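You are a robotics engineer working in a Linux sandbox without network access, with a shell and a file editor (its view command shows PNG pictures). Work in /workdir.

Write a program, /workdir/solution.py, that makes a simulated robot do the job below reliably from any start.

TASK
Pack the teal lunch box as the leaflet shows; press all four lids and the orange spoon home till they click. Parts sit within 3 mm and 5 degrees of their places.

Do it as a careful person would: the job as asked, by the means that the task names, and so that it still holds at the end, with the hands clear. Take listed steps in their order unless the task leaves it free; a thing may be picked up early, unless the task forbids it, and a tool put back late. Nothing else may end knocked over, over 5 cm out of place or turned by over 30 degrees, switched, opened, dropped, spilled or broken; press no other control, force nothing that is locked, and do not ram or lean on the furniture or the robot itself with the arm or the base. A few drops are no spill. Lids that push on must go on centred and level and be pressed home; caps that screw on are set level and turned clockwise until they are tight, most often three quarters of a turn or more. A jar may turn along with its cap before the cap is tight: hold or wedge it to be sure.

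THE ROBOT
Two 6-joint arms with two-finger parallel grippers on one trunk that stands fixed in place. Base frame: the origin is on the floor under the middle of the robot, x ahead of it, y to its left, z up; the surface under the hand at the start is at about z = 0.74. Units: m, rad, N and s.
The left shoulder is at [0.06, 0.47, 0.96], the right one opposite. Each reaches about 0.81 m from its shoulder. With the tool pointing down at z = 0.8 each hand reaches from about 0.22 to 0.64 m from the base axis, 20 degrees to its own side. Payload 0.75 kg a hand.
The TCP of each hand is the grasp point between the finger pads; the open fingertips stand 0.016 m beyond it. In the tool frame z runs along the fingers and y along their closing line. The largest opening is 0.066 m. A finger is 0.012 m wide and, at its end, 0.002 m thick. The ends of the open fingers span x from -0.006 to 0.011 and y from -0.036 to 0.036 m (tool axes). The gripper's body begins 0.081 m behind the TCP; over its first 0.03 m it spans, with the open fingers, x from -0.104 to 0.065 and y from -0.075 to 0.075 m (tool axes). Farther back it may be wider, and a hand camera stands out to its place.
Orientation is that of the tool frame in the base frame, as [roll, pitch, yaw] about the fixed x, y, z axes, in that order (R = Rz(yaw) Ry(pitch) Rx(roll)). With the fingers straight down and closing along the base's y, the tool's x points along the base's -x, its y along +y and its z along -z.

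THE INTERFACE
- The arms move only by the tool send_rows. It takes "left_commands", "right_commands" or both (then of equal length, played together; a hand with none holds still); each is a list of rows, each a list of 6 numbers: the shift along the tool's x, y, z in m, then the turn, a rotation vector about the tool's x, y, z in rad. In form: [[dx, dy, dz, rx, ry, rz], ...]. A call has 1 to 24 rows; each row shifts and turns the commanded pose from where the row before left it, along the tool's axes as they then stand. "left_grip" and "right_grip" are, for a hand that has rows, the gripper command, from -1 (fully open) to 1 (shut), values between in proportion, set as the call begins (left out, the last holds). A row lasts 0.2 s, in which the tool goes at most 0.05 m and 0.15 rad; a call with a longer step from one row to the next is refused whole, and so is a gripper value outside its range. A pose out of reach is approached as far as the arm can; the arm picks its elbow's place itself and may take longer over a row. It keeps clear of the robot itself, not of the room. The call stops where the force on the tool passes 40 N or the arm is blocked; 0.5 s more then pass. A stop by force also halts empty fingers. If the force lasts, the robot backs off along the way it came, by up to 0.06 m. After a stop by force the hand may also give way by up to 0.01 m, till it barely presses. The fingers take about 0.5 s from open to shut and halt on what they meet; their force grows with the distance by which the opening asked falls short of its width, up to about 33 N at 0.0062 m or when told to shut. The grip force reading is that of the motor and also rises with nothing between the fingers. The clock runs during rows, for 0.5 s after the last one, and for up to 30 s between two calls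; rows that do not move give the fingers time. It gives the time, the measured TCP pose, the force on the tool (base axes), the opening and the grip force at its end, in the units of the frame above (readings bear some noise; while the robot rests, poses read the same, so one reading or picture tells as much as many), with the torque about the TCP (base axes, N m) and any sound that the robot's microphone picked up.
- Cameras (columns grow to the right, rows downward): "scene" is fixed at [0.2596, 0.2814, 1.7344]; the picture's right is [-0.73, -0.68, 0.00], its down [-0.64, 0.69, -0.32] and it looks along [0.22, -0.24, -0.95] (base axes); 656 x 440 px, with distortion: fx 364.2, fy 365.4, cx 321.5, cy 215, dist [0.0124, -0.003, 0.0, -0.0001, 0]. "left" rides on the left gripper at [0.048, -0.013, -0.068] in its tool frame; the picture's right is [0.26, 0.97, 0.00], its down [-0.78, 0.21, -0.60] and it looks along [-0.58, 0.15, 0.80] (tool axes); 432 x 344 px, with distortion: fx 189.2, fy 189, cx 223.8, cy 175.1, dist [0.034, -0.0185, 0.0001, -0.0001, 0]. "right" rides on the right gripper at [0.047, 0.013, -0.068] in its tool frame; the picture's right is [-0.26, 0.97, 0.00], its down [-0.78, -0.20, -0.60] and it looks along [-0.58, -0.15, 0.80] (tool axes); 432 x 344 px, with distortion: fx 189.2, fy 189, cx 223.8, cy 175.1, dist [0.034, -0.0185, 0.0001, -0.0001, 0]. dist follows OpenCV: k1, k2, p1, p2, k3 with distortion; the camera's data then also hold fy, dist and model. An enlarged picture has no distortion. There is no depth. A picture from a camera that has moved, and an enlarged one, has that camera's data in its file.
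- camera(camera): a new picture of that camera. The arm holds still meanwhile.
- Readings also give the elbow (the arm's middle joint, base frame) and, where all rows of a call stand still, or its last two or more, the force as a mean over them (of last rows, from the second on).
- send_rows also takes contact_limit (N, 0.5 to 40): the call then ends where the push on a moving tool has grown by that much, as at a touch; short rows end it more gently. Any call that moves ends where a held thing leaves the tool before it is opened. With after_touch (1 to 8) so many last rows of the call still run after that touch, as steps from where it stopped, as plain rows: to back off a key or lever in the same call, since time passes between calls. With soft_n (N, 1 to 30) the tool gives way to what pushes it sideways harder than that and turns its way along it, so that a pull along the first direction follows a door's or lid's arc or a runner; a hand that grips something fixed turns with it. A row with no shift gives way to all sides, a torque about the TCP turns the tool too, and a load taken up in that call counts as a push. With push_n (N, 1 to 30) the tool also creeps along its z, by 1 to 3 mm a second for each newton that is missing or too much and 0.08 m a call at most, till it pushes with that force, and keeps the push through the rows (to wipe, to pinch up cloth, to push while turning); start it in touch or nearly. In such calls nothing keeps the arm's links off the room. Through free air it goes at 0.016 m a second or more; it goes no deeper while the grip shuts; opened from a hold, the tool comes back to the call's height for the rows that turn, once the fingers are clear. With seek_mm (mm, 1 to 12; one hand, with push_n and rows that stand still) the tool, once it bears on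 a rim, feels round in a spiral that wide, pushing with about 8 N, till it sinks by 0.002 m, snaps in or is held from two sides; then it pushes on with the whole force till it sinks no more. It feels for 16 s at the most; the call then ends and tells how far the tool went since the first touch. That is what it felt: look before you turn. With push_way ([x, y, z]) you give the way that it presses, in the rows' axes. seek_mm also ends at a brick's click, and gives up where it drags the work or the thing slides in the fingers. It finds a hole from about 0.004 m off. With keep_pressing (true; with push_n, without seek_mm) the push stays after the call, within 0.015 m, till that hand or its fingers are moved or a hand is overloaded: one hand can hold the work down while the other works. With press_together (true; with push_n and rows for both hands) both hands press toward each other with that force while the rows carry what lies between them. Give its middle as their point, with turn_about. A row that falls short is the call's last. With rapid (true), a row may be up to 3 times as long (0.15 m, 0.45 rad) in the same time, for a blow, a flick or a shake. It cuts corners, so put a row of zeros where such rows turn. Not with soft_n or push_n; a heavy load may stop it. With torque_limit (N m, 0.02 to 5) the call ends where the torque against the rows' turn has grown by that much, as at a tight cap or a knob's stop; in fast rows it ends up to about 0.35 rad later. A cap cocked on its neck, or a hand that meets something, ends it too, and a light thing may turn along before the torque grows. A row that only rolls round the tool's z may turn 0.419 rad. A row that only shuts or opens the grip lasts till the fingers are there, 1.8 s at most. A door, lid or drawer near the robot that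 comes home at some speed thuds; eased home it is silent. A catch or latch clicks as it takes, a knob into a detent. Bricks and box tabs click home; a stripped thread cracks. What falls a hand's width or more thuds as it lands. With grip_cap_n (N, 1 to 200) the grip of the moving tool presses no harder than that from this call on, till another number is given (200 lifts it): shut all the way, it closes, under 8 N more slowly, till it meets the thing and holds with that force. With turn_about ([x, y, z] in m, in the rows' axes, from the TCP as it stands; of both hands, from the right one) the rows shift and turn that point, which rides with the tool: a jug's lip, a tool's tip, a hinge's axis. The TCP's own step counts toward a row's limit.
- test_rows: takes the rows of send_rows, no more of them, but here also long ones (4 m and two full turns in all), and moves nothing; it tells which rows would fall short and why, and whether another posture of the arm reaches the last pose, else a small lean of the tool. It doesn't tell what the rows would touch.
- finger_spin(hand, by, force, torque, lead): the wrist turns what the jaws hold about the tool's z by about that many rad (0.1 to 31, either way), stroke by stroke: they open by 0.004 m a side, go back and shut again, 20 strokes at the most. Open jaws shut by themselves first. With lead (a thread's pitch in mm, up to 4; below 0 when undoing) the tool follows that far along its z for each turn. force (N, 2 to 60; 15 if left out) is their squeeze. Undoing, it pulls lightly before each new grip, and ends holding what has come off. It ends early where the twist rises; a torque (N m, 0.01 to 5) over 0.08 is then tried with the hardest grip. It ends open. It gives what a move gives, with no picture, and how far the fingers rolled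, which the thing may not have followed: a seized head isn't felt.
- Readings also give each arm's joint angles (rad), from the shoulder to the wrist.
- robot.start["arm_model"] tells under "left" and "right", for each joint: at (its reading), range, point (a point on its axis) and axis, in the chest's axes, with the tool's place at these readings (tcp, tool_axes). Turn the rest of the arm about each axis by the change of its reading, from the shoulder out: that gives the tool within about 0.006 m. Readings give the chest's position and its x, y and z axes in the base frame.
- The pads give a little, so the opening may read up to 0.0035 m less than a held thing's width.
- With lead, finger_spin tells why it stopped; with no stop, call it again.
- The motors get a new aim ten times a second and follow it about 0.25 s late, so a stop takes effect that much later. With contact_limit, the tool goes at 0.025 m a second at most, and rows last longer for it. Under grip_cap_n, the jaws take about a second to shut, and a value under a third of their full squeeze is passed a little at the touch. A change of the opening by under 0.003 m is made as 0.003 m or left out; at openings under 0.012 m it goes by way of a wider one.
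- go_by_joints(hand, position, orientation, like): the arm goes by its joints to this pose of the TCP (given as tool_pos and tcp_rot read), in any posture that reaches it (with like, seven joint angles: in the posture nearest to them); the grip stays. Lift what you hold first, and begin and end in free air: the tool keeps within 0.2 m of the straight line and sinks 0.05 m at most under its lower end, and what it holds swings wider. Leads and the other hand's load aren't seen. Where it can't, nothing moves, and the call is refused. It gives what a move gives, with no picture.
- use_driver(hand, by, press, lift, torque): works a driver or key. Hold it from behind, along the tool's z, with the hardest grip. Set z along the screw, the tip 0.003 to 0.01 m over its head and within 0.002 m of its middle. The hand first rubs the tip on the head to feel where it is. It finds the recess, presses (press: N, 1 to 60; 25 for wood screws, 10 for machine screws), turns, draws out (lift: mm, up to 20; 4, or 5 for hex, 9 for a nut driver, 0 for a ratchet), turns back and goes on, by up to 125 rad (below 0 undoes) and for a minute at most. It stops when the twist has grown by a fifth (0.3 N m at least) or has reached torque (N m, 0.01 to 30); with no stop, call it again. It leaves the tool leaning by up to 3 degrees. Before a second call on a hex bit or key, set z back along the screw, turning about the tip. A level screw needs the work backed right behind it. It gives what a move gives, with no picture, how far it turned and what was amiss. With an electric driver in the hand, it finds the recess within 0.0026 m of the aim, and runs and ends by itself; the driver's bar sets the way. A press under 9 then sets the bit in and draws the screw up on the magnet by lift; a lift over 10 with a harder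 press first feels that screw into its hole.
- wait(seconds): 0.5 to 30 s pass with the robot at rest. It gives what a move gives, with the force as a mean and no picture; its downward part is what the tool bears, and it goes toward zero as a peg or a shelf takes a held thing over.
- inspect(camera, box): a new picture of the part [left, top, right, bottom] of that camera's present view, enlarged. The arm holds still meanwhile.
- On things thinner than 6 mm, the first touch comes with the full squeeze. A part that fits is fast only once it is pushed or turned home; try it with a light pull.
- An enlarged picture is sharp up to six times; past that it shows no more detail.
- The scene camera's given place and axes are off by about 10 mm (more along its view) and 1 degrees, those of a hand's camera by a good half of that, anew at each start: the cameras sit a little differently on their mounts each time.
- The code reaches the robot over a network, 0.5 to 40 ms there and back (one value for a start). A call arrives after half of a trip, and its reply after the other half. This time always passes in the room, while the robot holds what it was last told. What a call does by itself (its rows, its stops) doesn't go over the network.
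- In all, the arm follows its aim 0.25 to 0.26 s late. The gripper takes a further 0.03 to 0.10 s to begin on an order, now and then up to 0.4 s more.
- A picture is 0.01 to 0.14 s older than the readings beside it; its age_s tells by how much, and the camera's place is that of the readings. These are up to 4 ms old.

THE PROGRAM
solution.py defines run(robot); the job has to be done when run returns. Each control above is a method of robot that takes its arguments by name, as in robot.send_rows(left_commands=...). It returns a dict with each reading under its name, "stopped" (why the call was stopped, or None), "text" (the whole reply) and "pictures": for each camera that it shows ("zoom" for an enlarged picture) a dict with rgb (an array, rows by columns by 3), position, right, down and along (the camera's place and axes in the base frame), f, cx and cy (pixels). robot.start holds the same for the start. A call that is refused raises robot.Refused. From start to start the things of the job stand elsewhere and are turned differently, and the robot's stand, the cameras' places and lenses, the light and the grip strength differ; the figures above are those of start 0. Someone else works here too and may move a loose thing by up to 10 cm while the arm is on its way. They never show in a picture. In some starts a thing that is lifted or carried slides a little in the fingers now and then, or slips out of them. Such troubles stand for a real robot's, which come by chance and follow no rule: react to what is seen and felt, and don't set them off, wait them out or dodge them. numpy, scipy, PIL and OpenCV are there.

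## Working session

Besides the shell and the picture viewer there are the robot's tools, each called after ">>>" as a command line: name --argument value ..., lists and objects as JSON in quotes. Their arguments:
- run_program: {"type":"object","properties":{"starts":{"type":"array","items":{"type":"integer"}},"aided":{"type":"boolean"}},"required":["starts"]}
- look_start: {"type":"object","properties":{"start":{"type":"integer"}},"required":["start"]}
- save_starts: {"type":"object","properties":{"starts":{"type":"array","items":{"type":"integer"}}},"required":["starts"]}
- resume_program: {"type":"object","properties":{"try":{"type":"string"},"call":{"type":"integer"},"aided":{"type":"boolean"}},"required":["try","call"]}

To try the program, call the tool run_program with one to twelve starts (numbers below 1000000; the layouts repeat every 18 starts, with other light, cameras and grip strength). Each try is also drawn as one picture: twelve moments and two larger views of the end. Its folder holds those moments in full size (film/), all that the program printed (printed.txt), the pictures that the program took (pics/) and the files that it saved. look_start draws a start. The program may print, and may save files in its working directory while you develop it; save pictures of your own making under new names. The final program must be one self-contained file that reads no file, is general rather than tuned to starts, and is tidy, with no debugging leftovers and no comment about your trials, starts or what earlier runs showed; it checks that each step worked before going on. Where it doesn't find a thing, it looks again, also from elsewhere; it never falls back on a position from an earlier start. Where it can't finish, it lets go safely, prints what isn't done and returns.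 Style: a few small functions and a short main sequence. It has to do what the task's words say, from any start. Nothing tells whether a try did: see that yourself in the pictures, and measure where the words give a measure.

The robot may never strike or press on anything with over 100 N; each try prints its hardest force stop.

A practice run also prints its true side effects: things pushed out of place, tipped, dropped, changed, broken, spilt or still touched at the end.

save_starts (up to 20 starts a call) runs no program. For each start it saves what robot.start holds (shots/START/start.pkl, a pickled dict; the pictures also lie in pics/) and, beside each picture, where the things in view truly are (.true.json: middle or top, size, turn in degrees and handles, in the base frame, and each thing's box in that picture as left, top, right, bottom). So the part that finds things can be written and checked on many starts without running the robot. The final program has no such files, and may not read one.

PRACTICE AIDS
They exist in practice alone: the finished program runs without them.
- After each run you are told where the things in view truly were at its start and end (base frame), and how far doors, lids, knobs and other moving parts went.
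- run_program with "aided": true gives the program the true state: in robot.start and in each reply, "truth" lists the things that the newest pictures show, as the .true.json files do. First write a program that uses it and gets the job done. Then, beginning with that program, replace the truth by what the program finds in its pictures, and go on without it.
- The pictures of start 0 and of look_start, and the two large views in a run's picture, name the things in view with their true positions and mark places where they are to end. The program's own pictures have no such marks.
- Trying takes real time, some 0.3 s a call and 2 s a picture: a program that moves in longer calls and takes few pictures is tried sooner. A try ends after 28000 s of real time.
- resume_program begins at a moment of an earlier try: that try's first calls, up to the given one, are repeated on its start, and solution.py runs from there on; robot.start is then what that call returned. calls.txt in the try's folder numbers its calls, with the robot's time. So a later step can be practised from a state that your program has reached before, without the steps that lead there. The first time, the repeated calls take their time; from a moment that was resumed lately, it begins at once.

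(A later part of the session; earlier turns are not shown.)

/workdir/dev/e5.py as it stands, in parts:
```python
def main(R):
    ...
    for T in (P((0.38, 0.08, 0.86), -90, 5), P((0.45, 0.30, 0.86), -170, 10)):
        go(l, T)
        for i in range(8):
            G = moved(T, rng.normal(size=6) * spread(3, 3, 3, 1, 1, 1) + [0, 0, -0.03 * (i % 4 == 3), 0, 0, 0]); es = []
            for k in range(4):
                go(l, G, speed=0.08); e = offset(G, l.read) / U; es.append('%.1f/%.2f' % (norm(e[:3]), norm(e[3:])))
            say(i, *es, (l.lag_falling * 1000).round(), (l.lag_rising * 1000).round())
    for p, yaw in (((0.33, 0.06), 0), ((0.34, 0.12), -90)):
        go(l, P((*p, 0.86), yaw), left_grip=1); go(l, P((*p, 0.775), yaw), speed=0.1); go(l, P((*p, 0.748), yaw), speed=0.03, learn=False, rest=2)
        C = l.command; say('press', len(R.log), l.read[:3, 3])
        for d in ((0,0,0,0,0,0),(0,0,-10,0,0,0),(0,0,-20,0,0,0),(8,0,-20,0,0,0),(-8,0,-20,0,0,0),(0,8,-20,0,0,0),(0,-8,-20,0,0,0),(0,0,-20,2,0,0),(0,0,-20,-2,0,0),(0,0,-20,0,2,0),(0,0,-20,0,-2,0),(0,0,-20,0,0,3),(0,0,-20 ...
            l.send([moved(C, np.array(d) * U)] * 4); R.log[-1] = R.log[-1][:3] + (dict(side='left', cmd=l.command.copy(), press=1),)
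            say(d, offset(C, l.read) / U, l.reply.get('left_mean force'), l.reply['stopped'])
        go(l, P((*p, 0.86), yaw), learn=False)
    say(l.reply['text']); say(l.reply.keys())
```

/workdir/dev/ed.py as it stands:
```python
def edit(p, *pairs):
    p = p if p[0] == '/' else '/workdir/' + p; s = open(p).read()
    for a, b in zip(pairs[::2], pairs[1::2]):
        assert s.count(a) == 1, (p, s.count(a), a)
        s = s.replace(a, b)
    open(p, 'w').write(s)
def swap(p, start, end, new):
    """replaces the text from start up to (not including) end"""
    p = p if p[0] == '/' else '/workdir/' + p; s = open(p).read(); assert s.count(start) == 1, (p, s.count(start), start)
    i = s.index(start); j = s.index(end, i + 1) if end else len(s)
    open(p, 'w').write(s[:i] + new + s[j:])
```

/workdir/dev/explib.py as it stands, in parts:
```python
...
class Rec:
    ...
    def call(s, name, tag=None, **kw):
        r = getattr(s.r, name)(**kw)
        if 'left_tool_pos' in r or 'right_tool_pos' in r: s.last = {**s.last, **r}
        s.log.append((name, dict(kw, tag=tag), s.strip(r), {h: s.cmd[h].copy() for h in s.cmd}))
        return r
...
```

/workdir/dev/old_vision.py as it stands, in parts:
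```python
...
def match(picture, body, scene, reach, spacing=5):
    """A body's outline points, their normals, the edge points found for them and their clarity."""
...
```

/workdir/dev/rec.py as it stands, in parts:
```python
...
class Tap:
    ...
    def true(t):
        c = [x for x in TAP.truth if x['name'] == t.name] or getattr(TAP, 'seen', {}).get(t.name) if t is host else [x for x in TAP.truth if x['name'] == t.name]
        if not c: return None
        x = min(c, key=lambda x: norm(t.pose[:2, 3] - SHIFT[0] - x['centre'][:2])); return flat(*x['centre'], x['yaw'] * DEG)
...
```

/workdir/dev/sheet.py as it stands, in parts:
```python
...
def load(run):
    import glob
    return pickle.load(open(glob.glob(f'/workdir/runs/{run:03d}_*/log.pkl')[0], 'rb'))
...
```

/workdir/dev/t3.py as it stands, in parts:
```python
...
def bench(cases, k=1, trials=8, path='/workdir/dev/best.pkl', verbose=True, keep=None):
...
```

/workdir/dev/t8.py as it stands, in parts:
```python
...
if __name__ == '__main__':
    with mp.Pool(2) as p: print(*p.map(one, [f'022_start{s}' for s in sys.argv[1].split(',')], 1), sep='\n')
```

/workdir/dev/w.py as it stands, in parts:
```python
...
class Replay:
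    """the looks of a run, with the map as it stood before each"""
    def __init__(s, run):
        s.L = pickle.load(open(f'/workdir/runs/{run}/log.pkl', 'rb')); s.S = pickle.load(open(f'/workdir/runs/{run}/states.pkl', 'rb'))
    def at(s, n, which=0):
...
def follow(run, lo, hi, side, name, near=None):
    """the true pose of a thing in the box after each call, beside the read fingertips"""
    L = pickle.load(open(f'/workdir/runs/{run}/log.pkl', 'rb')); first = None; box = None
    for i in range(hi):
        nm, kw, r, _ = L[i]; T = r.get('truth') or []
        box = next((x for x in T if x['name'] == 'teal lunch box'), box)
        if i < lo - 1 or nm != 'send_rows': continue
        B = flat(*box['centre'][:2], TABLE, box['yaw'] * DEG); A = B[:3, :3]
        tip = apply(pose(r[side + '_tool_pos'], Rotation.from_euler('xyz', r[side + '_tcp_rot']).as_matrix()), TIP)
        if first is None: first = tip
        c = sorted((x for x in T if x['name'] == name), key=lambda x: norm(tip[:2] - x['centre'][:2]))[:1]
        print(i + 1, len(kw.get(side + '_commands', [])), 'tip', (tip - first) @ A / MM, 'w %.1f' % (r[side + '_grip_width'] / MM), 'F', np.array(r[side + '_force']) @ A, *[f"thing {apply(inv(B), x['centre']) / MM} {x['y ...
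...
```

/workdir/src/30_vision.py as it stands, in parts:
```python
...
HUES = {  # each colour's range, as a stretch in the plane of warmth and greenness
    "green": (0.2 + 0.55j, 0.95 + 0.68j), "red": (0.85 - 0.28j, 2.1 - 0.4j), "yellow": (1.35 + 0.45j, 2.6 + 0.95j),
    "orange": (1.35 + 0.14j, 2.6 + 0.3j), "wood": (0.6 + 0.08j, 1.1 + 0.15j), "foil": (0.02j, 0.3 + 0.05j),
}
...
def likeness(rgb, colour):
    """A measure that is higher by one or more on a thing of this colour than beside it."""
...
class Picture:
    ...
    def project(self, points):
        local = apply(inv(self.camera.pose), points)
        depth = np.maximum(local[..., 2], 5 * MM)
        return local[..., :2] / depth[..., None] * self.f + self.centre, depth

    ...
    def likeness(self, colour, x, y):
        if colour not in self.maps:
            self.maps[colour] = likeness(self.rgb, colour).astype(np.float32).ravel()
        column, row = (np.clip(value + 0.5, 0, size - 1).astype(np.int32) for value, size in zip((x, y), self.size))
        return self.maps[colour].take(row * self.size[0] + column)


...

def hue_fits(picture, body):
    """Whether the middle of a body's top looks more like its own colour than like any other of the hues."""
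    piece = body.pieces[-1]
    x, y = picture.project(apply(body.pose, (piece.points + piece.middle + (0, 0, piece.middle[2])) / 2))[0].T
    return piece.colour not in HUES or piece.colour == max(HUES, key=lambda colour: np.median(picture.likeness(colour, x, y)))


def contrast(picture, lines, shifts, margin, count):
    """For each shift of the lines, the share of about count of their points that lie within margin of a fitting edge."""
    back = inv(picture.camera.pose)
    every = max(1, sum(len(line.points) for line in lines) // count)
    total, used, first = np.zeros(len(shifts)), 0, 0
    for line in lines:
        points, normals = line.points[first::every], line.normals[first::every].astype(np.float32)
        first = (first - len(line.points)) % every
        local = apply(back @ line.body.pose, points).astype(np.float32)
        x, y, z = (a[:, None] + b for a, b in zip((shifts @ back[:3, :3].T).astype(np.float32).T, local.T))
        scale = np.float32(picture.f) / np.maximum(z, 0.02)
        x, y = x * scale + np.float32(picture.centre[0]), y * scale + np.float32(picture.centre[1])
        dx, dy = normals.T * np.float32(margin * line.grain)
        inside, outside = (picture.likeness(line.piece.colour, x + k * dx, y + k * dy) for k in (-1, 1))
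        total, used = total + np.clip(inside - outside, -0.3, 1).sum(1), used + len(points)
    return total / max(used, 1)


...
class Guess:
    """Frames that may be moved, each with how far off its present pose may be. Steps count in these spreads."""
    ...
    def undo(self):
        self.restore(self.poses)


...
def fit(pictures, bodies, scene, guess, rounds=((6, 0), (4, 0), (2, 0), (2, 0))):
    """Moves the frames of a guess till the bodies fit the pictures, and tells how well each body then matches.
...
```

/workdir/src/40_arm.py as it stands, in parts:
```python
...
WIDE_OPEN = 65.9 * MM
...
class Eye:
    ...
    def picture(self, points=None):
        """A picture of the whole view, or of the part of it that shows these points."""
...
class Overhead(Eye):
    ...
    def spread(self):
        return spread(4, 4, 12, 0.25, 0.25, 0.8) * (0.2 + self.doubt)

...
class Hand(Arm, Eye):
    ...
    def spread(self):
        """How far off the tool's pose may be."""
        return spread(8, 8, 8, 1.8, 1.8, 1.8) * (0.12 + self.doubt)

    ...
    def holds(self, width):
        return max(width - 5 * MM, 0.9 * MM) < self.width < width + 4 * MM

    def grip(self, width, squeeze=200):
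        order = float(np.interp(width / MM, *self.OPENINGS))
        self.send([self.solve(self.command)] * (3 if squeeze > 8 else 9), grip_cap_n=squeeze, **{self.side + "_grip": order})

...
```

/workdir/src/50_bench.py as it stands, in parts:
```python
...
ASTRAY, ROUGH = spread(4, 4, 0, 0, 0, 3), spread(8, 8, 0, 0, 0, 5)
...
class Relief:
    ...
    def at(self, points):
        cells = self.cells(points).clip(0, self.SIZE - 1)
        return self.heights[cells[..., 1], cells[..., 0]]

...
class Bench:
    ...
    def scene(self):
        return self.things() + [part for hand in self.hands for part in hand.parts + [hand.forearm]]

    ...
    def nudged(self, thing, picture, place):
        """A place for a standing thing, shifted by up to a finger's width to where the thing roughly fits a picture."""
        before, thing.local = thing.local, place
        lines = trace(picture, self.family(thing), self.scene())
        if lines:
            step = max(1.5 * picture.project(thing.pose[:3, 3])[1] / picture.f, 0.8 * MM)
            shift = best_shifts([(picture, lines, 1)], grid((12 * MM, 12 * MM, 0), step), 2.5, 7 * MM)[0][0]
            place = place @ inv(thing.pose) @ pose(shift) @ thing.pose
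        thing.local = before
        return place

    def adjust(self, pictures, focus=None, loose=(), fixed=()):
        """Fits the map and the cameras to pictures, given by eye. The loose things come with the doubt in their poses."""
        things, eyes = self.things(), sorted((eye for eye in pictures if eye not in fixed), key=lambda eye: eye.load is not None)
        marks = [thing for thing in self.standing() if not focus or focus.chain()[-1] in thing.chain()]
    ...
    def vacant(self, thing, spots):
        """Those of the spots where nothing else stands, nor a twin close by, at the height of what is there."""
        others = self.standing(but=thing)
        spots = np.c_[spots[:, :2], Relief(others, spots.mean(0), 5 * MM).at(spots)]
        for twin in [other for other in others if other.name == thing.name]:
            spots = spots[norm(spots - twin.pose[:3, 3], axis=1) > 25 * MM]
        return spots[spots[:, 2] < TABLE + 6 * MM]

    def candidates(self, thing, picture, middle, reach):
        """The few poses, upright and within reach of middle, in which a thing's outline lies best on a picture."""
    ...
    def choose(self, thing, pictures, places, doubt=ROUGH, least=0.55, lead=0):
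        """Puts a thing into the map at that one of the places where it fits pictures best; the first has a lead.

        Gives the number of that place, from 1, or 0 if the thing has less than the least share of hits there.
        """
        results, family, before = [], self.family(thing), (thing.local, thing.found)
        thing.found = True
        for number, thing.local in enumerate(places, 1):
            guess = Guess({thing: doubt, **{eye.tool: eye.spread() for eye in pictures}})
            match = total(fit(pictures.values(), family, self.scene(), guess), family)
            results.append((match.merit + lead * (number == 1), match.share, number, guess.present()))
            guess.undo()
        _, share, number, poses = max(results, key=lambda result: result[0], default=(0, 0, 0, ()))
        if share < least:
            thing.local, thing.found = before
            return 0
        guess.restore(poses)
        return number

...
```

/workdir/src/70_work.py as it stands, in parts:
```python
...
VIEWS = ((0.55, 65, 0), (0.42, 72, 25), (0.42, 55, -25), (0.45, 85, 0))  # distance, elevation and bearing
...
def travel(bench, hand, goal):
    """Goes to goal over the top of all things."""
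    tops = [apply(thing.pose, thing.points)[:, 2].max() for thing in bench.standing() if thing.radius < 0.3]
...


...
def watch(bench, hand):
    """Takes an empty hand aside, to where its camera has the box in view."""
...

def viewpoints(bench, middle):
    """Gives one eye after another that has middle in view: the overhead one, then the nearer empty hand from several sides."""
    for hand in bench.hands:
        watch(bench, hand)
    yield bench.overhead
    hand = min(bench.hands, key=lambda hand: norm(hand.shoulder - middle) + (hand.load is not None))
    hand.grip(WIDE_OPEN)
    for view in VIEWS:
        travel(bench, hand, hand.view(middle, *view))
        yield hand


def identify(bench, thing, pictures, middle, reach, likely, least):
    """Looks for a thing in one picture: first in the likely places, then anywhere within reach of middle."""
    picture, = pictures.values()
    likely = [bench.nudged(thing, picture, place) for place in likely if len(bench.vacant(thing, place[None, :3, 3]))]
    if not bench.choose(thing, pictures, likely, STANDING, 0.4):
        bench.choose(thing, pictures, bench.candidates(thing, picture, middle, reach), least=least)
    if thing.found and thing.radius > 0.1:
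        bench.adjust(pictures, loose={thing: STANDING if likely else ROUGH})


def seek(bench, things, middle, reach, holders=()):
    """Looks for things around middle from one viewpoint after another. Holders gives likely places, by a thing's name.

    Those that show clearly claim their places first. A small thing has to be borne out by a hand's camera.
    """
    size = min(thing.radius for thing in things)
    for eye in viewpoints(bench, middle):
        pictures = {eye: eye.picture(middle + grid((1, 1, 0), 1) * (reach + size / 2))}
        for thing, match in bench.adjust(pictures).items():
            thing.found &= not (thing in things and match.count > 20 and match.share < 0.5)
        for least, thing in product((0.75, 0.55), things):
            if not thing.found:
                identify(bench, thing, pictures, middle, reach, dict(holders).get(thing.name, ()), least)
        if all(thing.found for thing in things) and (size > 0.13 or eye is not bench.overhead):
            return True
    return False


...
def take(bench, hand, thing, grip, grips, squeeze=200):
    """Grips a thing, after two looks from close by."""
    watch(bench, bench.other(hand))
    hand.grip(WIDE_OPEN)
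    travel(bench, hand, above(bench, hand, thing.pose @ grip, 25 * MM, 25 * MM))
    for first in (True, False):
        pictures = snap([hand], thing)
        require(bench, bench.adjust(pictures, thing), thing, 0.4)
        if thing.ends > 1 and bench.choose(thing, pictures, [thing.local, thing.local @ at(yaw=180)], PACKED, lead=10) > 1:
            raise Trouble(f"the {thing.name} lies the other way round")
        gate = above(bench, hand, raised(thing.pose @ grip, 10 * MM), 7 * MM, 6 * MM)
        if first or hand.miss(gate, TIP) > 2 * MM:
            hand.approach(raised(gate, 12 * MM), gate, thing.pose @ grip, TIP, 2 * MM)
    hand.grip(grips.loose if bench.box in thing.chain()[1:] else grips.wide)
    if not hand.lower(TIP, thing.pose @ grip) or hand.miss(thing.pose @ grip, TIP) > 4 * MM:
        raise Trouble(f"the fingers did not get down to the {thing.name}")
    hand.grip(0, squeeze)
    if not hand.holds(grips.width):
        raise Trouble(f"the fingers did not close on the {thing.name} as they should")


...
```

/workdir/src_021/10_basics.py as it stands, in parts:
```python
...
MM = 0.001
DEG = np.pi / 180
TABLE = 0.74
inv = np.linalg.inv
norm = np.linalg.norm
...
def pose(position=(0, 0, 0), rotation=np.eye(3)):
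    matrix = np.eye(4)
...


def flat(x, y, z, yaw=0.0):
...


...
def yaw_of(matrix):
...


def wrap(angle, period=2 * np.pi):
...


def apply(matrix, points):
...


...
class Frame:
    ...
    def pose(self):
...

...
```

View /workdir/pics/022_start17left.png

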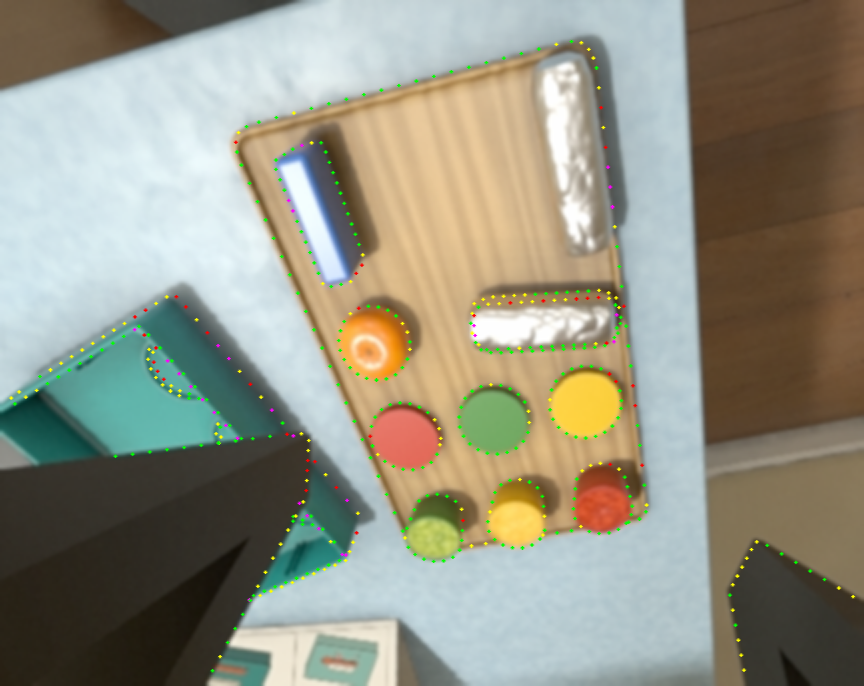

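View /workdir/pics/022_start29right.png

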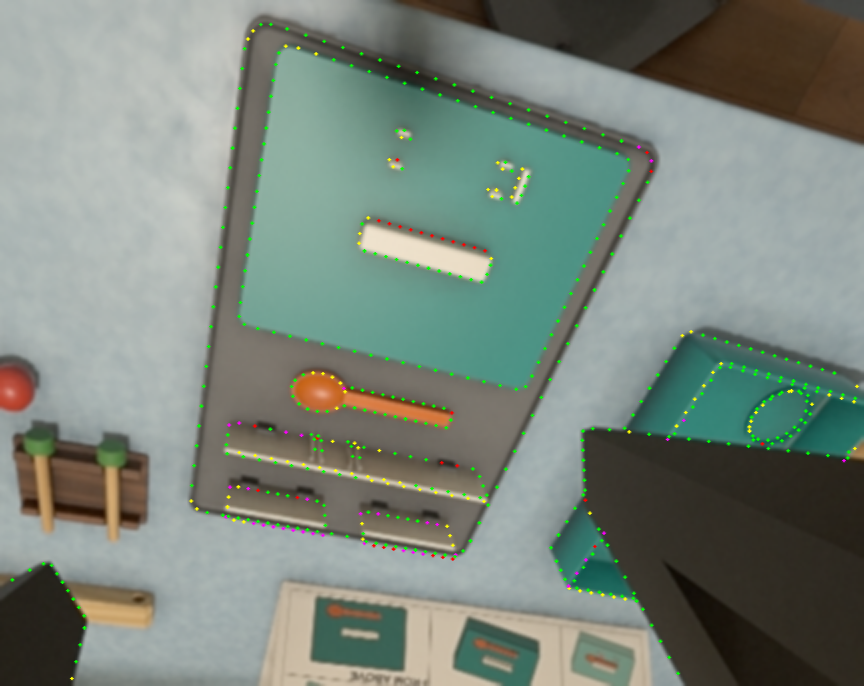

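```bash
cd /workdir; ./p <<'EOF'
from ed import *
swap('src/30_vision.py','def hue_fits(','def contrast(','''def tint(picture, body):
    """How much the inside of a body's outline has its colour."""
    piece = body.pieces[-1]
    x, y = picture.project(apply(body.pose, 0.7 * piece.points + 0.3 * piece.middle))[0].T
    return picture.likeness(piece.colour, x, y).mean() if piece.colour in HUES else 0


''')
edit('src/50_bench.py','''            results.append((match.merit + lead * (number == 1), match.share''','''            merit = match.merit + lead * (number == 1) + 6 * sum(tint(picture, thing) for picture in pictures.values())
            results.append((merit, match.share''')
edit('src/70_work.py','''    likely = [bench.nudged(thing, picture, place) for place in likely if len(''','''    likely = [place for place in likely if len(''')
from w import *
import w
for s in (17,35):
    R=Replay(f'022_start{s}'); side,name='left','board'
    n = next(e[0] for e in R.S if e[2] == [side] and e[3] is None and name in e[-1]['names'] and e[-1]['frames'][e[-1]['names'].index(name)][2])
    b, jobs, P, focus, loose = R.at(n); b.adjust(P); pic,=P.values()
    t=max((jobs[9].thing,jobs[10].thing),key=lambda t:(not t.found,t.pose[1,3])); print(t.found,t.pose[:3,3]/MM,yaw_of(t.pose)/DEG); t.found=False
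    for c in b.candidates(t,pic,b.trays[0].pose[:3,3],0.18):
        t.local=c; t.found=True; g=Guess({t:ROUGH,b.left.tool:b.left.spread()}); m=fit([pic],[t],b.scene(),g)[t]; print(c[:3,3]/MM,yaw_of(c)/DEG,m,m.share,tint(pic,t),t.pose[:3,3]/MM); g.undo(); t.found=False
EOF
```

```text
True [325.87 377.8  744.  ] 4.876852352600101
[325.42 197.81 744.  ] 0.0 Match(hits=np.int64(13), count=np.int64(27), all_hits=np.int64(36), all_count=np.int64(57)) 0.5311475409836065 2.0572038 [325.49 198.11 744.  ]
[562.87 321.71 744.  ] 171.5407999041374 Match(hits=np.int64(9), count=np.int64(22), all_hits=np.int64(17), all_count=np.int64(42)) 0.34615384615384615 1.3007497 [561.79 321.35 744.  ]
[328.86 376.77 744.  ] 5.5335741904560445 Match(hits=np.int64(20), count=np.int64(39), all_hits=np.int64(63), all_count=np.int64(83)) 0.6517241379310346 3.5900743 [327.8  375.93 744.  ]
[304.77 197.81 744.  ] 0.0 Match(hits=np.int64(3), count=np.int64(26), all_hits=np.int64(19), all_count=np.int64(56)) 0.28500000000000003 2.0079892 [308.79 198.28 744.  ]
False [0. 0. 0.] 0.0
[337.67 400.28 744.  ] 0.0 Match(hits=np.int64(21), count=np.int64(40), all_hits=np.int64(58), all_count=np.int64(85)) 0.5865168539325843 3.5015056 [336.61 397.73 744.  ]
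[574.66 342.73 744.  ] 168.75362467233336 Match(hits=np.int64(12), count=np.int64(23), all_hits=np.int64(21), all_count=np.int64(43)) 0.4444444444444444 1.0224593 [572.77 342.73 744.  ]
[351.21 217.46 744.  ] 179.6409552963549 Match(hits=np.int64(7), count=np.int64(22), all_hits=np.int64(28), all_count=np.int64(46)) 0.504 1.7147855 [352.36 216.12 744.  ]
[605.13 335.96 744.  ] 168.75362467233336 Match(hits=np.int64(8), count=np.int64(22), all_hits=np.int64(13), all_count=np.int64(42)) 0.3076923076923077 1.8401532 [607.3  335.86 744.  ]
```

```bash
cd /workdir; ./p <<'EOF'
from ed import *
edit('src/30_vision.py','''    """How much the inside of a body's outline has its colour."""''','''    """How much the inside of a body's outline speaks for or against it by its colour, from about -1 to 1."""''',
'x, y).mean() if piece','x, y).mean() - 2.5 if piece')
edit('src/50_bench.py','''            merit = match.merit + lead * (number == 1) + 6 * sum(tint(picture, thing) for picture in pictures.values())
            results.append((merit, match.share''','''            colour = np.mean([tint(picture, thing) for picture in pictures.values()])
            results.append((match.merit + 6 * colour + lead * (number == 1), match.share + 0.1 * colour''')
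swap('src/70_work.py','def viewpoints(','def identify(','''def viewpoints(bench, middle, overhead):
    """Gives one eye after another that has middle in view: the overhead one on demand, then the nearer empty hand from several sides."""
    for hand in bench.hands:
        watch(bench, hand)
    if overhead:
        yield bench.overhead
    hand = min(bench.hands, key=lambda hand: norm(hand.shoulder - middle) + (hand.load is not None))
    hand.grip(WIDE_OPEN)
    for view in VIEWS:
        travel(bench, hand, hand.view(middle, *view))
        yield hand


''')
edit('src/70_work.py','''Those that show clearly claim their places first. A small thing has to be borne out by a hand's camera.''','''Those that show clearly claim their places first.''',
'viewpoints(bench, middle):\n        pictures','viewpoints(bench, middle, overhead=size > 0.13):\n        pictures','match.count > 20 and match.share < 0.5','match.count > 20 and match.share < 0.4',
''' and (size > 0.13 or eye is not bench.overhead):''',':',
'''    if not hand.holds(grips.width):
        raise''','''    if not hand.holds(grips.width):
        thing.found = False
        raise''')
EOF
cd dev; time OMP_NUM_THREADS=1 python3 t8.py 0,17,19,22,25,29,33,35 v
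```

```text
022_start0 gregu 2/0.79 redsa 3/0.81 yelqu 2/0.79 grepo 0/0.85 redpo 1/0.76 yelpo 2/0.75 foibu 3/0.85 foibu 2/0.74 bluic 3/0.78 man 2/0.77 [2] londi 0/0.74 shodi 3/0.69 shodi 6/0.60 lunbo 3/0.90 orasp 3/0.88 [4]
022_start17 gregu 0/0.79 redsa 2/0.76 yelqu 1/0.83 grepo 1/0.85 redpo 1/0.81 yelpo 0/0.78 foibu 4/0.72 foibur MISSING bluic 2/0.76 man 1/0.81 [1] londi 1/0.48 shodi 4/0.47 shodi 5/0.43 lunbo 4/0.88 orasp 4/0.85 [5]
022_start19 gregu 4/0.75 redsa 1/0.76 yelqu 4/0.67 grepo 2/0.85 redpo 2/0.76 yelpo 2/0.81 foibu 3/0.75 foibu 3/0.72 bluic 4/0.65 man 1/0.69 [3] londi 0/0.76 shodi 4/0.50 shodi 4/0.41 lunbo 5/0.88 orasp 2/0.88 [8]
022_start22 gregu 0/0.80 redsa 2/0.79 yelqu 1/0.84 grepo 0/0.85 redpo 0/0.78 yelpo 0/0.81 foibu 1/0.90 foibu 1/0.71 bluic 1/0.90 man 1/0.79 [0] londi 0/0.55 shodi 2/0.51 shodi 1/0.44 lunbo 2/0.93 orasp 1/0.89 [5]
022_start25 gregu 3/0.83 redsa 3/0.84 yelqu 2/0.83 grepo 0/0.85 redpo 7/0.72 yelpo 1/0.81 foibu 4/0.75 foibu 2/0.75 bluic 5/0.87 man 2/0.73 [6] londi 0/0.82 shodi 7/0.46 shodi 5/0.53 lunbo 4/0.95 orasp 1/0.88 [3]
022_start29 gregu 1/0.83 redsa 1/0.80 yelqu 0/0.84 grepo 0/0.81 redpo 1/0.85 yelpo 1/0.81 foibu 2/0.78 foibu 1/0.78 bluic 1/0.67 man 0/0.81 [2] londi 0/0.59 shodi 6/0.55 shodi 7/0.51 lunbo 3/0.88 orasp 2/0.86 [2]
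022_start33 gregu 1/0.79 redsa 2/0.80 yelqu 1/0.79 grepo 0/0.85 redpo 0/0.76 yelpo 0/0.81 foibu 0/0.76 foibu 2/0.68 bluic 1/0.89 man 1/0.81 [1] londi 0/0.53 shodi 6/0.42 shodi 6/0.49 lunbo 4/0.86 orasp 2/0.83 [6]
022_start35 gregu 0/0.80 redsa 1/0.72 yelqu 1/0.76 grepo 0/0.81 redpo 0/0.73 yelpo 1/0.78 foibu 1/0.67 foibu 1/0.63 bluic 2/0.77 man 1/0.79 [2] londi 0/0.50 shodi 5/0.62 shodi 4/0.50 lunbo 4/0.88 orasp 4/0.88 [4]
real	0m22.480s
user	0m43.690s
sys	0m0.203s
```

```bash
cd /workdir; ./p <<'EOF'
from w import *
import w
for s in (17,):
    R=Replay(f'022_start{s}'); side,name='left','board'
    n = next(e[0] for e in R.S if e[2] == [side] and e[3] is None and name in e[-1]['names'] and e[-1]['frames'][e[-1]['names'].index(name)][2])
    b, jobs, P, focus, loose = R.at(n); pic,=P.values(); parts=[j.thing for j in jobs if j.hand is b.left]; tray=b.trays[0]
    for p in parts: p.found=False
    b.adjust(P)
    for thing in parts: identify(b, thing, P, tray.pose[:3, 3], 0.18, (), 0.75)
    print([p.found for p in parts])
    t=jobs[10].thing
    for c in b.candidates(t,pic,b.trays[0].pose[:3,3],0.18):
        t.local=c; t.found=True; g=Guess({t:ROUGH,b.left.tool:b.left.spread()}); m=fit([pic],[t],b.scene(),g)[t]; print(c[:3,3]/MM,yaw_of(c)/DEG,m,m.share,tint(pic,t),t.pose[:3,3]/MM); g.undo(); t.found=False
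    print(tray.pose[:3,3]/MM, yaw_of(tray.pose)/DEG, len(b.vacant(t,np.array([[.327,.377]]))))
EOF
```

```text
[True, True, True, True, True, True, True, False, False, False]
[327.45 198.2  744.  ] 0.0 Match(hits=np.int64(23), count=np.int64(38), all_hits=np.int64(47), all_count=np.int64(80)) 0.5476190476190477 -0.47132206 [327.38 197.8  744.  ]
[341.16 198.2  744.  ] 0.0 Match(hits=np.int64(21), count=np.int64(37), all_hits=np.int64(40), all_count=np.int64(78)) 0.5121951219512195 -0.3469429 [343.06 197.24 744.  ]
[560.47 321.57 744.  ] 170.81196103605868 Match(hits=np.int64(9), count=np.int64(22), all_hits=np.int64(17), all_count=np.int64(42)) 0.34615384615384615 -1.2681626 [555.63 322.11 744.  ]
[330.88 218.77 744.  ] 0.0 Match(hits=np.int64(16), count=np.int64(38), all_hits=np.int64(48), all_count=np.int64(80)) 0.5142857142857143 -0.51934135 [330.78 215.94 744.  ]
[443.96 280.45 740.  ] -91.05942932880451 1
```

```bash
cd /workdir; ./p <<'EOF'
from ed import *
edit('src/50_bench.py','''        thing.local = before
        for score, place in sorted(trials, key=lambda trial: -trial[0])[:400]:
            if score > 0.2 and len(chosen) < 4 and all(norm((place - other)[:3, 3]) > 12 * MM for other in chosen):
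                chosen.append(place)
        return [place @ at(yaw=180 * end) for place in chosen for end in range(thing.ends)]
''','''        for score, thing.local in sorted(trials, key=lambda trial: -trial[0])[:600]:
            if score > 0.2 and len(chosen) < 12 and all(norm((thing.local - other)[:3, 3]) > 12 * MM for _, other in chosen):
                chosen.append((score + 0.15 * tint(picture, thing), thing.local))
        thing.local, chosen = before, sorted(chosen, key=lambda trial: -trial[0])[:4]
        return [place @ at(yaw=180 * end) for _, place in chosen for end in range(thing.ends)]
''')
EOF
cd dev; time OMP_NUM_THREADS=1 python3 t8.py 0,17,19,22,25,29,33,35 v | cut -c1-190
```

```text
022_start0 gregu 2/0.79 redsa 3/0.81 yelqu 2/0.79 grepo 0/0.85 redpo 1/0.76 yelpo 2/0.75 foibu 3/0.85 foibu 2/0.74 bluic 3/0.78 man 2/0.77 [2] londi 0/0.74 shodi 3/0.69 shodi 6/0.60 lunbo 3/
022_start17 gregu 0/0.79 redsa 2/0.76 yelqu 1/0.83 grepo 1/0.85 redpo 1/0.81 yelpo 0/0.74 foibu 4/0.72 foibu 7/0.49 bluic 2/0.76 man 1/0.81 [1] londi 1/0.48 shodi 4/0.47 shodi 5/0.43 lunbo 4
022_start19 gregu 4/0.79 redsa 1/0.76 yelqu 4/0.75 grepo 2/0.85 redpo 2/0.76 yelpo 2/0.81 foibu 3/0.75 foibu 2/0.75 bluic 4/0.65 man 1/0.65 [3] londi 0/0.76 shodi 4/0.50 shodi 4/0.41 lunbo 5
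022_start22 gregu 0/0.80 redsa 2/0.83 yelqu 1/0.84 grepo 0/0.85 redpo 0/0.78 yelpo 0/0.81 foibu 1/0.90 foibu 1/0.71 bluic 1/0.90 man 1/0.79 [0] londi 0/0.55 shodi 2/0.51 shodi 1/0.44 lunbo 2
022_start25 gregu 3/0.83 redsa 3/0.84 yelqu 2/0.83 grepo 0/0.85 redpo 7/0.72 yelpo 1/0.81 foibu 4/0.75 foibu 2/0.75 bluic 5/0.87 man 2/0.73 [6] londi 0/0.82 shodi 7/0.46 shodi 5/0.53 lunbo 4
022_start29 gregu 1/0.83 redsa 1/0.80 yelqu 0/0.84 grepo 0/0.81 redpo 1/0.85 yelpo 1/0.81 foibu 2/0.78 foibu 1/0.78 bluic 1/0.67 man 0/0.81 [2] londi 0/0.59 shodi 6/0.55 shodi 7/0.51 lunbo 3
022_start33 gregu 1/0.79 redsa 2/0.84 yelqu 1/0.79 grepo 0/0.85 redpo 0/0.76 yelpo 0/0.81 foibu 0/0.74 foibu 2/0.68 bluic 2/0.89 man 1/0.85 [1] londi 0/0.53 shodi 6/0.42 shodi 6/0.49 lunbo 4
022_start35 gregu 0/0.80 redsa 1/0.72 yelqu 2/0.80 grepo 0/0.81 redpo 0/0.77 yelpo 1/0.78 foibu 1/0.63 foibu 1/0.67 bluic 2/0.77 man 1/0.75 [2] londi 0/0.50 shodi 5/0.62 shodi 4/0.50 lunbo 4
real	0m23.198s
user	0m44.816s
sys	0m0.224s
```

```bash
cd /workdir; cat > dev/t9.py <<'EOF'
# every release of a soft thing: truth before and after
from w import *
name = sys.argv[1]
for run in sys.argv[2:]:
  for d in sorted(glob.glob(f'/workdir/runs/{run}_start*')):
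    L = pickle.load(open(d + '/log.pkl', 'rb')); box = None; rows = []; tilt0 = None
    for i, (nm, kw, r, tag) in enumerate(L):
        T = r.get('truth') or []; box = next((x for x in T if x['name'] == 'teal lunch box'), box); c = [x for x in T if x['name'] == name]
        if tag in (name,) and c and 'left_tool_pos' in r:
            B = inv(flat(*box['centre'][:2], TABLE, box['yaw'] * DEG)); tip = np.array(r['left_tool_pos']); c.sort(key=lambda x: norm(tip[:2] - x['centre'][:2]))
            rows.append((i, kw.get('left_grip'), [np.r_[apply(B, x['centre']) / MM, wrap(x['yaw'] - box['yaw'], 180), x['tilt']] for x in c], r['left_grip_width'] / MM, box['yaw']))
    held = False
    for k, (i, g, c, w, yaw) in enumerate(rows):
        if g == 1: held = True; tilt0 = rows[k - 1][2][0][4]
        elif g is not None and held:
            held = False; a = rows[k - 1][2]; z = rows[min(k + 3, len(rows) - 1)][2]; z.sort(key=lambda x: norm(x[:2] - a[0][:2]))
            other = f' other {z[1][0] - a[1][0]:+.1f} {z[1][1] - a[1][1]:+.1f}' if len(a) > 1 and len(z) > 1 and norm(a[1][:2]) < 110 else ''
            print(d[-11:].replace('_start', '/').replace('/0', '0', 1)[-6:], i, f'box {yaw:4.0f} t0 {tilt0:2.0f} | held {a[0][0]:.1f} {a[0][1]:.1f} z{a[0][2]:.0f} yaw{a[0][3]:.0f} t{a[0][4]:2.0f} | w {w:.1f} | moved {z[0][0] - a[0][0]:+.1f} {z[0][1] - a[0][1]:+.1f} | end {z[0][0]:.1f} {z[0][1]:.1f} t{z[0][4]:.0f}' + other)
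EOF
cd dev; python3 t9.py "foil burrito" 020 021; python3 - <<'EOF'
import json,glob
t=json.load(open(glob.glob('/workdir/shots/*/pics/*scene.true.json')[0])); t=t if isinstance(t,list) else t['things']
print([x for x in t if 'burr' in x['name']])
EOF
```

```text
020/1 242 box  -94 t0  0 | held -51.7 -49.7 z24 yaw-1 t11 | w 38.5 | moved -0.9 -2.1 | end -52.5 -51.8 t2
020/1 308 box  -94 t0  2 | held -53.2 -12.7 z34 yaw0 t11 | w 38.5 | moved -0.2 +3.0 | end -53.4 -9.8 t2 other +0.0 +0.0
020/11 216 box  -85 t0  0 | held -52.6 -50.6 z29 yaw0 t14 | w 39.0 | moved -0.3 -4.0 | end -53.0 -54.6 t2
020/11 270 box  -85 t0  2 | held -54.5 -14.3 z34 yaw0 t 8 | w 38.4 | moved -0.8 +2.1 | end -55.3 -12.2 t2 other -0.1 -1.0
020/3 250 box  -86 t0  2 | held -52.7 -51.4 z24 yaw1 t13 | w 39.2 | moved -0.3 -4.0 | end -53.0 -55.4 t2
020/3 310 box  -86 t0  2 | held -53.1 -14.3 z28 yaw0 t 4 | w 38.5 | moved +0.1 +2.0 | end -53.0 -12.3 t2 other +0.0 +0.0
020/5 283 box  -90 t0  2 | held -55.0 -51.0 z24 yaw0 t12 | w 39.2 | moved +1.0 -2.0 | end -54.0 -53.0 t2
020/5 345 box  -90 t0  2 | held -54.0 -14.0 z30 yaw-1 t 9 | w 38.5 | moved +0.0 +2.0 | end -54.0 -12.0 t2 other +0.0 -3.0
020/7 211 box    2 t0  2 | held -67.4 248.5 z22 yaw-87 t 2 | w 13.6 | moved +0.0 +0.0 | end -67.4 248.5 t2
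020/7 259 box    3 t0  2 | held -52.8 -51.2 z22 yaw1 t12 | w 38.4 | moved +0.9 -3.2 | end -51.9 -54.4 t2
020/7 313 box    3 t0  2 | held -51.8 -14.3 z35 yaw0 t 7 | w 38.4 | moved -0.9 +1.1 | end -52.8 -13.3 t2 other -0.1 -1.0
020/9 213 box  -93 t0  0 | held -53.4 -50.9 z24 yaw1 t12 | w 38.5 | moved +0.2 -3.0 | end -53.3 -53.9 t2
020/9 251 box  -93 t0  2 | held -52.4 -13.8 z35 yaw0 t 7 | w 38.1 | moved +0.9 +1.1 | end -51.4 -12.7 t2 other +0.1 -1.0
021/10 533 box -169 t0  2 | held -55.8 -51.3 z35 yaw-1 t13 | w 39.2 | moved +0.4 -3.1 | end -55.4 -54.4 t2
021/10 579 box -169 t0  2 | held -56.4 -12.5 z35 yaw0 t18 | w 38.3 | moved +5.7 +3.0 | end -50.7 -9.5 t2 other +0.0 +0.0
021/14 568 box -173 t0  2 | held -56.3 -48.5 z25 yaw0 t11 | w 38.4 | moved +0.7 -2.1 | end -55.6 -50.6 t2
021/14 641 box -173 t0  2 | held -55.8 -11.3 z40 yaw0 t10 | w 38.8 | moved +0.4 +3.0 | end -55.4 -8.3 t2 other +0.0 +0.0
021/17 564 box    0 t0  2 | held -55.0 -51.0 z24 yaw-1 t14 | w 38.9 | moved +1.0 -5.0 | end -54.0 -56.0 t2
021/6 563 box  -92 t0  2 | held -53.3 -49.9 z25 yaw0 t14 | w 38.4 | moved -0.8 -5.0 | end -54.1 -54.9 t2
021/6 621 box  -92 t0  2 | held -53.5 -14.9 z36 yaw1 t 7 | w 38.7 | moved +0.9 +2.0 | end -52.6 -12.8 t2 other +0.0 +0.0
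021/8 568 box  -88 t0 11 | held -53.9 -52.1 z23 yaw-1 t23 | w 38.6 | moved -1.1 -4.0 | end -55.0 -56.1 t2
021/8 667 box  -89 t0  2 | held -52.5 -12.2 z36 yaw0 t10 | w 38.6 | moved +0.2 +0.1 | end -52.2 -12.1 t2 other +1.0 -2.0
[{'name': 'foil burrito', 'centre': [0.455, 0.447, 0.762], 'size': [0.104, 0.036, 0.036], 'yaw': -91.0, 'tilt': 2, 'foot_top_z': [0.743, 0.78], 'box': [192, 102, 234, 141]}, {'name': 'foil burrito', 'centre': [0.38, 0.448, 0.762], 'size': [0.104, 0.036, 0.036], 'yaw': -91.0, 'tilt': 2, 'foot_top_z': [0.743, 0.781], 'box': [163, 121, 206, 164]}]
```

```bash
cd /workdir; ls dev; grep -n -i "burrito\|jobs\[9\]\|(9," dev/e*.py | cut -c1-200; cd dev; python3 t9.py "foil burrito" 00{5,6,7,8,9} 01{0,1,2,3,4,5,6,7,8,9} 2>&1 | cut -c1-150
```

```text
a1.py
a2.py
best.pkl
cams5.pkl
cams5b.pkl
cams5c.pkl
cams8.pkl
e1.py
e10.py
e11.py
e12.py
e13.py
e14.py
e15.py
e2.py
e3.py
e4.py
e5.py
e6.py
e7.py
e8.py
e9.py
ed.py
explib.py
fingersets.pkl
g1.py
g10.py
g2.py
g3.py
g4.py
g5.py
g6.py
g7.py
g8.py
g9.py
geo.py
k.py
leaf.py
none.py
old_arm.py
old_basics.py
old_colour.py
old_vision.py
ortho.py
rec.py
rows6.pkl
sheet.py
smoke.py
t1.py
t2.py
t3.py
t5.py
t6.py
t7.py
t8.py
t9.py
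v.py
w.py
dev/e9.py:1:SUBSETS = {0: (0, 1, 2), 3: (0, 1, 2), 7: (0, 1, 2), 12: (3, 4, 6, 7), 4: (3, 5, 6, 8), 5: (9, 10, 11, 12), 15: (13, 14), 2: (13, 14)}
Traceback (most recent call last):
  File "/workdir/dev/t9.py", line 6, in <module>
    L = pickle.load(open(d + '/log.pkl', 'rb')); box = None; rows = []; tilt0 = None
                    ~~~~^^^^^^^^^^^^^^^^^^^^^^
FileNotFoundError: [Errno 2] No such file or directory: '/workdir/runs/007_start0/log.pkl'
```

```bash
cd /workdir/dev; sed -i "s/    L = pickle.load(open(d + /    if not os.path.exists(d + '\/log.pkl'): continue\n    L = pickle.load(open(d + /" t9.py; python3 t9.py "foil burrito" 00{7,8,9} 01{0,1,2,3,4,5,6,7,8,9} 2>&1 | cut -c1-150; cd ..; grep -h -A1 "fetch foil" runs/01*/log.txt | grep -v "^--" | head -3 | cut -c1-150; grep -h -A3 "fetch foil" runs/01*/log.txt | grep "choose_grip ->" | sed 's/.*->//; s/cpu.*//' | sort | uniq -c
```

```text
013/5 108 box  -89 t0  2 | held -56.0 -54.0 z22 yaw-1 t15 | w 38.9 | moved -0.0 -3.0 | end -56.0 -57.0 t1
013/5 142 box  -89 t0  2 | held -57.2 -13.0 z22 yaw0 t 1 | w 38.9 | moved +0.0 +0.0 | end -57.2 -13.0 t2 other +0.0 +0.0
015/5 169 box  -91 t0  0 | held -306.7 -21.4 z22 yaw16 t 5 | w 38.9 | moved -0.0 +1.0 | end -306.7 -20.4 t2
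015/5 187 box  -91 t0  2 | held -203.1 4.5 z24 yaw12 t 4 | w 38.9 | moved +0.0 +0.0 | end -203.1 4.5 t4
018/5 178 box  -85 t0  2 | held -339.0 71.8 z23 yaw-5 t24 | w 38.5 | moved -0.6 -7.0 | end -339.6 64.8 t2
018/5 219 box  -85 t0  2 | held -339.5 66.8 z23 yaw-6 t25 | w 38.5 | moved -0.8 -9.0 | end -340.3 57.9 t2
018/5 258 box  -85 t0  2 | held -341.2 58.0 z23 yaw-7 t21 | w 38.9 | moved +0.6 -4.1 | end -340.6 53.9 t2
018/5 301 box  -85 t0  2 | held -340.5 54.9 z23 yaw-7 t23 | w 38.5 | moved -0.3 -3.0 | end -340.8 51.9 t8
018/5 342 box  -85 t0  2 | held -339.8 51.8 z23 yaw-5 t26 | w 38.5 | moved -0.3 -4.0 | end -340.1 47.8 t11
018/7 206 box   -2 t0  2 | held -52.1 -54.9 z23 yaw1 t22 | w 38.5 | moved +0.1 -3.0 | end -52.0 -57.9 t11
019/13 536 box  -86 t0  2 | held -51.9 -54.5 z24 yaw0 t 2 | w 39.5 | moved +0.0 +0.0 | end -51.9 -54.5 t2
019/13 595 box  -86 t0  2 | held -53.8 -9.3 z31 yaw1 t11 | w 38.1 | moved -0.8 +3.1 | end -54.6 -6.2 t2 other -0.9 +1.1
019/13 616 box  -86 t0  2 | held -53.6 -7.3 z21 yaw0 t 0 | w 38.9 | moved +0.0 +0.0 | end -53.6 -7.3 t2 other -0.9 +1.1
019/13 637 box  -86 t0  2 | held -53.6 -6.3 z21 yaw0 t 1 | w 38.1 | moved -0.1 -1.0 | end -53.6 -7.3 t2 other -0.1 -2.0
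019/13 652 box  -86 t0  2 | held -53.6 -6.3 z21 yaw0 t 2 | w 38.6 | moved -0.1 -1.0 | end -53.6 -7.3 t2 other +0.0 +0.0
019/13 669 box  -86 t0  2 | held -52.6 -6.3 z21 yaw0 t 2 | w 38.9 | moved +0.0 +0.0 | end -52.6 -6.3 t2 other +0.0 +0.0
019/13 687 box  -86 t0  2 | held -51.6 -6.4 z21 yaw0 t 2 | w 38.9 | moved -0.1 -2.0 | end -51.7 -8.4 t2 other +0.0 +0.0
019/13 707 box  -86 t0  2 | held -51.6 -7.4 z21 yaw0 t 1 | w 38.4 | moved +0.1 +1.0 | end -51.6 -6.4 t2 other +0.0 +0.0
019/13 722 box  -86 t0  2 | held -50.5 -5.5 z21 yaw0 t 3 | w 39.2 | moved +0.0 +0.0 | end -50.5 -5.5 t2 other +0.0 +0.0
019/4 655 box  -84 t0  2 | held -53.0 -54.8 z24 yaw0 t 2 | w 38.2 | moved -1.0 +0.1 | end -54.0 -54.7 t2
019/4 706 box  -84 t0  2 | held -51.5 -11.7 z32 yaw-2 t 2 | w 39.3 | moved -0.9 +1.1 | end -52.4 -10.6 t2 other +0.0 +0.0
019/5 687 box  -96 t0  2 | held -51.5 -55.7 z22 yaw-1 t 4 | w 37.1 | moved -4.5 +4.6 | end -56.0 -51.1 t2
019/5 831 box -100 t0  2 | held -51.8 -11.2 z33 yaw1 t 4 | w 38.5 | moved -1.2 +0.8 | end -53.0 -10.4 t2 other +0.5 -3.0
019/5 1046 box -100 t0  2 | held -54.9 -57.4 z21 yaw0 t 2 | w 38.9 | moved +0.8 +1.2 | end -54.1 -56.2 t2 other +0.0 +0.0
019/5 1061 box -100 t0  2 | held -54.7 -58.4 z21 yaw0 t 0 | w 38.9 | moved +0.8 +1.2 | end -53.9 -57.2 t2 other +0.0 +0.0
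019/5 1075 box -100 t0  2 | held -54.7 -58.4 z21 yaw0 t 1 | w 38.2 | moved +0.0 +0.0 | end -54.7 -58.4 t1 other -0.2 +1.0
019/5 1089 box -100 t0  1 | held -54.9 -57.4 z21 yaw0 t 1 | w 38.5 | moved +1.0 +0.2 | end -53.9 -57.2 t2 other +0.0 +0.0
019/7 665 box   -1 t0  2 | held -53.1 -52.9 z24 yaw-1 t 2 | w 39.4 | moved -0.0 +1.0 | end -53.1 -51.9 t2
019/7 772 box   -1 t0  1 | held -54.1 -54.0 z25 yaw-1 t 4 | w 38.9 | moved +0.0 -1.0 | end -54.0 -55.0 t2
[38 70 100] fetch foil burrito
[38 70 100] choose_grip foil burrito
[47 87 122] fetch foil burrito
      1  ('[ 0.  0. 15.] [-0.  0. -0.]', '[ -0. -24.  -0.]') 
      5  ('[ 0.  0. 16.] [-12.   0.  -0.]', '[-12. -24.  -0.]') 
      1  ('[ 0.  0. 16.] [-12. -16.  -0.]', '[-12. -24.  -0.]') 
      1  ('[ 0.  0. 17.] [ -0. -24.  -0.]', '[ -0. -24.  -0.]') 
      1  ('[ 0.  0. 17.] [-0. 16. -0.]', '.] [-0. 16. -0.]') 
      1  ('[ 0.  0. 17.] [-0. 20.  0.]', '.] [-0. 20. -0.]') 
      1  ('[ 0.  0. 17.] [-0. 24. -0.]', '.] [-0. 24. -0.]') 
      2  ('[ 0.  0. 18.] [-12.  24.   0.]', '[-12.  24.   0.]') 
      2  ('[ 0.  0. 18.] [-12.  24.  -0.]', '[-12.  24.   0.]') 
      1  ('[ 0. -0. 17.] [-0. 20.  0.]', '.] [-0. 20. -0.]') 
      1  ('[ 0.06  2.49 28.64] [-11.75 -23.27   0.27]', '[-12. -24.  -0.]') 
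      1  ('[ 0.06  3.08 28.65] [-11.75 -23.27   0.1 ]', '[-12. -24.  -0.]') 
      1  ('[ 0.06  3.95 28.66] [-11.75 -23.27   0.13]', '[-12. -24.  -0.]') 
      1  ('[ 0.08 -1.17 16.06] [-11.76 -23.26   0.93]', '[-12. -24.  -0.]') 
      1  ('[ 0.08 -1.53 16.06] [-11.76 -23.26   1.  ]', '[-12. -24.  -0.]') 
      1  ('[ 0.09  3.31 28.65] [-11.75 -23.27  -0.33]', '[-12. -24.  -0.]') 
      1  ('[ 0.09 -1.96 16.05] [-11.77 -23.26   1.07]', '[-12. -24.  -0.]') 
      1  ('[ 0.1   3.4  28.65] [-11.74 -23.27  -0.54]', '[-12. -24.  -0.]') 
      1  ('[ 0.1  -2.35 16.05] [-11.77 -23.26   1.1 ]', '[-12. -24.  -0.]') 
      1  ('[ 0.1  -2.65 16.05] [-11.76 -23.26   1.01]', '[-12. -24.  -0.]') 
      1  ('[ 0.11 -4.17 16.17] [-11.76 -23.26   0.7 ]', '[-12. -24.  -0.]') 
      1  ('[ 0.14 -4.69 16.02] [-11.77 -23.26   1.03]', '[-12. -24.  -0.]') 
      1  ('[ 0.14 -4.78 16.02] [-11.77 -23.26   1.06]', '[-12. -24.  -0.]') 
      2  ('[-0.  0. 17.] [ -0. -24.  -0.]', '[ -0. -24.  -0.]') 
      1  ('[-0.  0. 18.] [-12.  20.  -0.]', '[-12.  20.   0.]') 
      4  ('[-0.  0. 18.] [-12.  24.   0.]', '[-12.  24.   0.]') 
      1  ('[-0. -0. 18.] [-12.  24.   0.]', '[-12.  24.   0.]') 
      1  ('[-0.08 -2.69 14.97] [ -0.6  -23.27   1.13]', '[ -0. -24.  -0.]') 
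      1  ('[-0.08 -2.75 14.97] [ -0.6  -23.27   1.13]', '[ -0. -24.  -0.]') 
      1  ('[-0.1  -1.99 14.98] [ -0.61 -23.27   1.19]', '[ -0. -24.  -0.]') 
      1  ('[-0.12 -0.95 15.  ] [ -0.6  -23.27   1.11]', '[ -0. -24.  -0.]') 
      1  ('[-0.48 -2.78 24.93] [-1.91 20.3  -0.44]', '5] [-0. 20. -0.]') 
      1  ('[-0.48 -2.9  25.04] [-1.91 20.3  -0.42]', '7] [-0. 20. -0.]') 
      1  ('[-0.48 -2.93 25.66] [-1.91 20.3  -0.57]', '9] [-0. 20. -0.]') 
      1  ('[-0.48 -3.68 25.66] [-1.91 20.29 -0.31]', '9] [-0. 20. -0.]') 
      1  ('[-0.49 -3.09 25.66] [-1.91 20.3  -0.51]', '9] [-0. 20. -0.]') 
      1  ('[-0.5  -3.5  24.92] [-1.91 20.3  -0.54]', '5] [-0. 20. -0.]') 
      1  ('[-0.5  -3.61 24.06] [-1.91 20.3  -0.5 ]', '9] [-0. 20. -0.]') 
      1  ('[-0.5  -3.81 25.65] [-1.91 20.3  -0.46]', '9] [-0. 20. -0.]') 
      1  ('[-12.  -0.  18.] [-12.  20.   0.]', '[-12.  20.   0.]') 
      1  [ 0.  0. 15.] [-0.  0. -0.] 
      1  [ 0.  0. 15.] [-0. 24. -0.] 
      1  [ 0.  0. 16.] [-12. -24.  -0.] 
      2  [15.  0. 15.] [-0. 24. -0.] 
```

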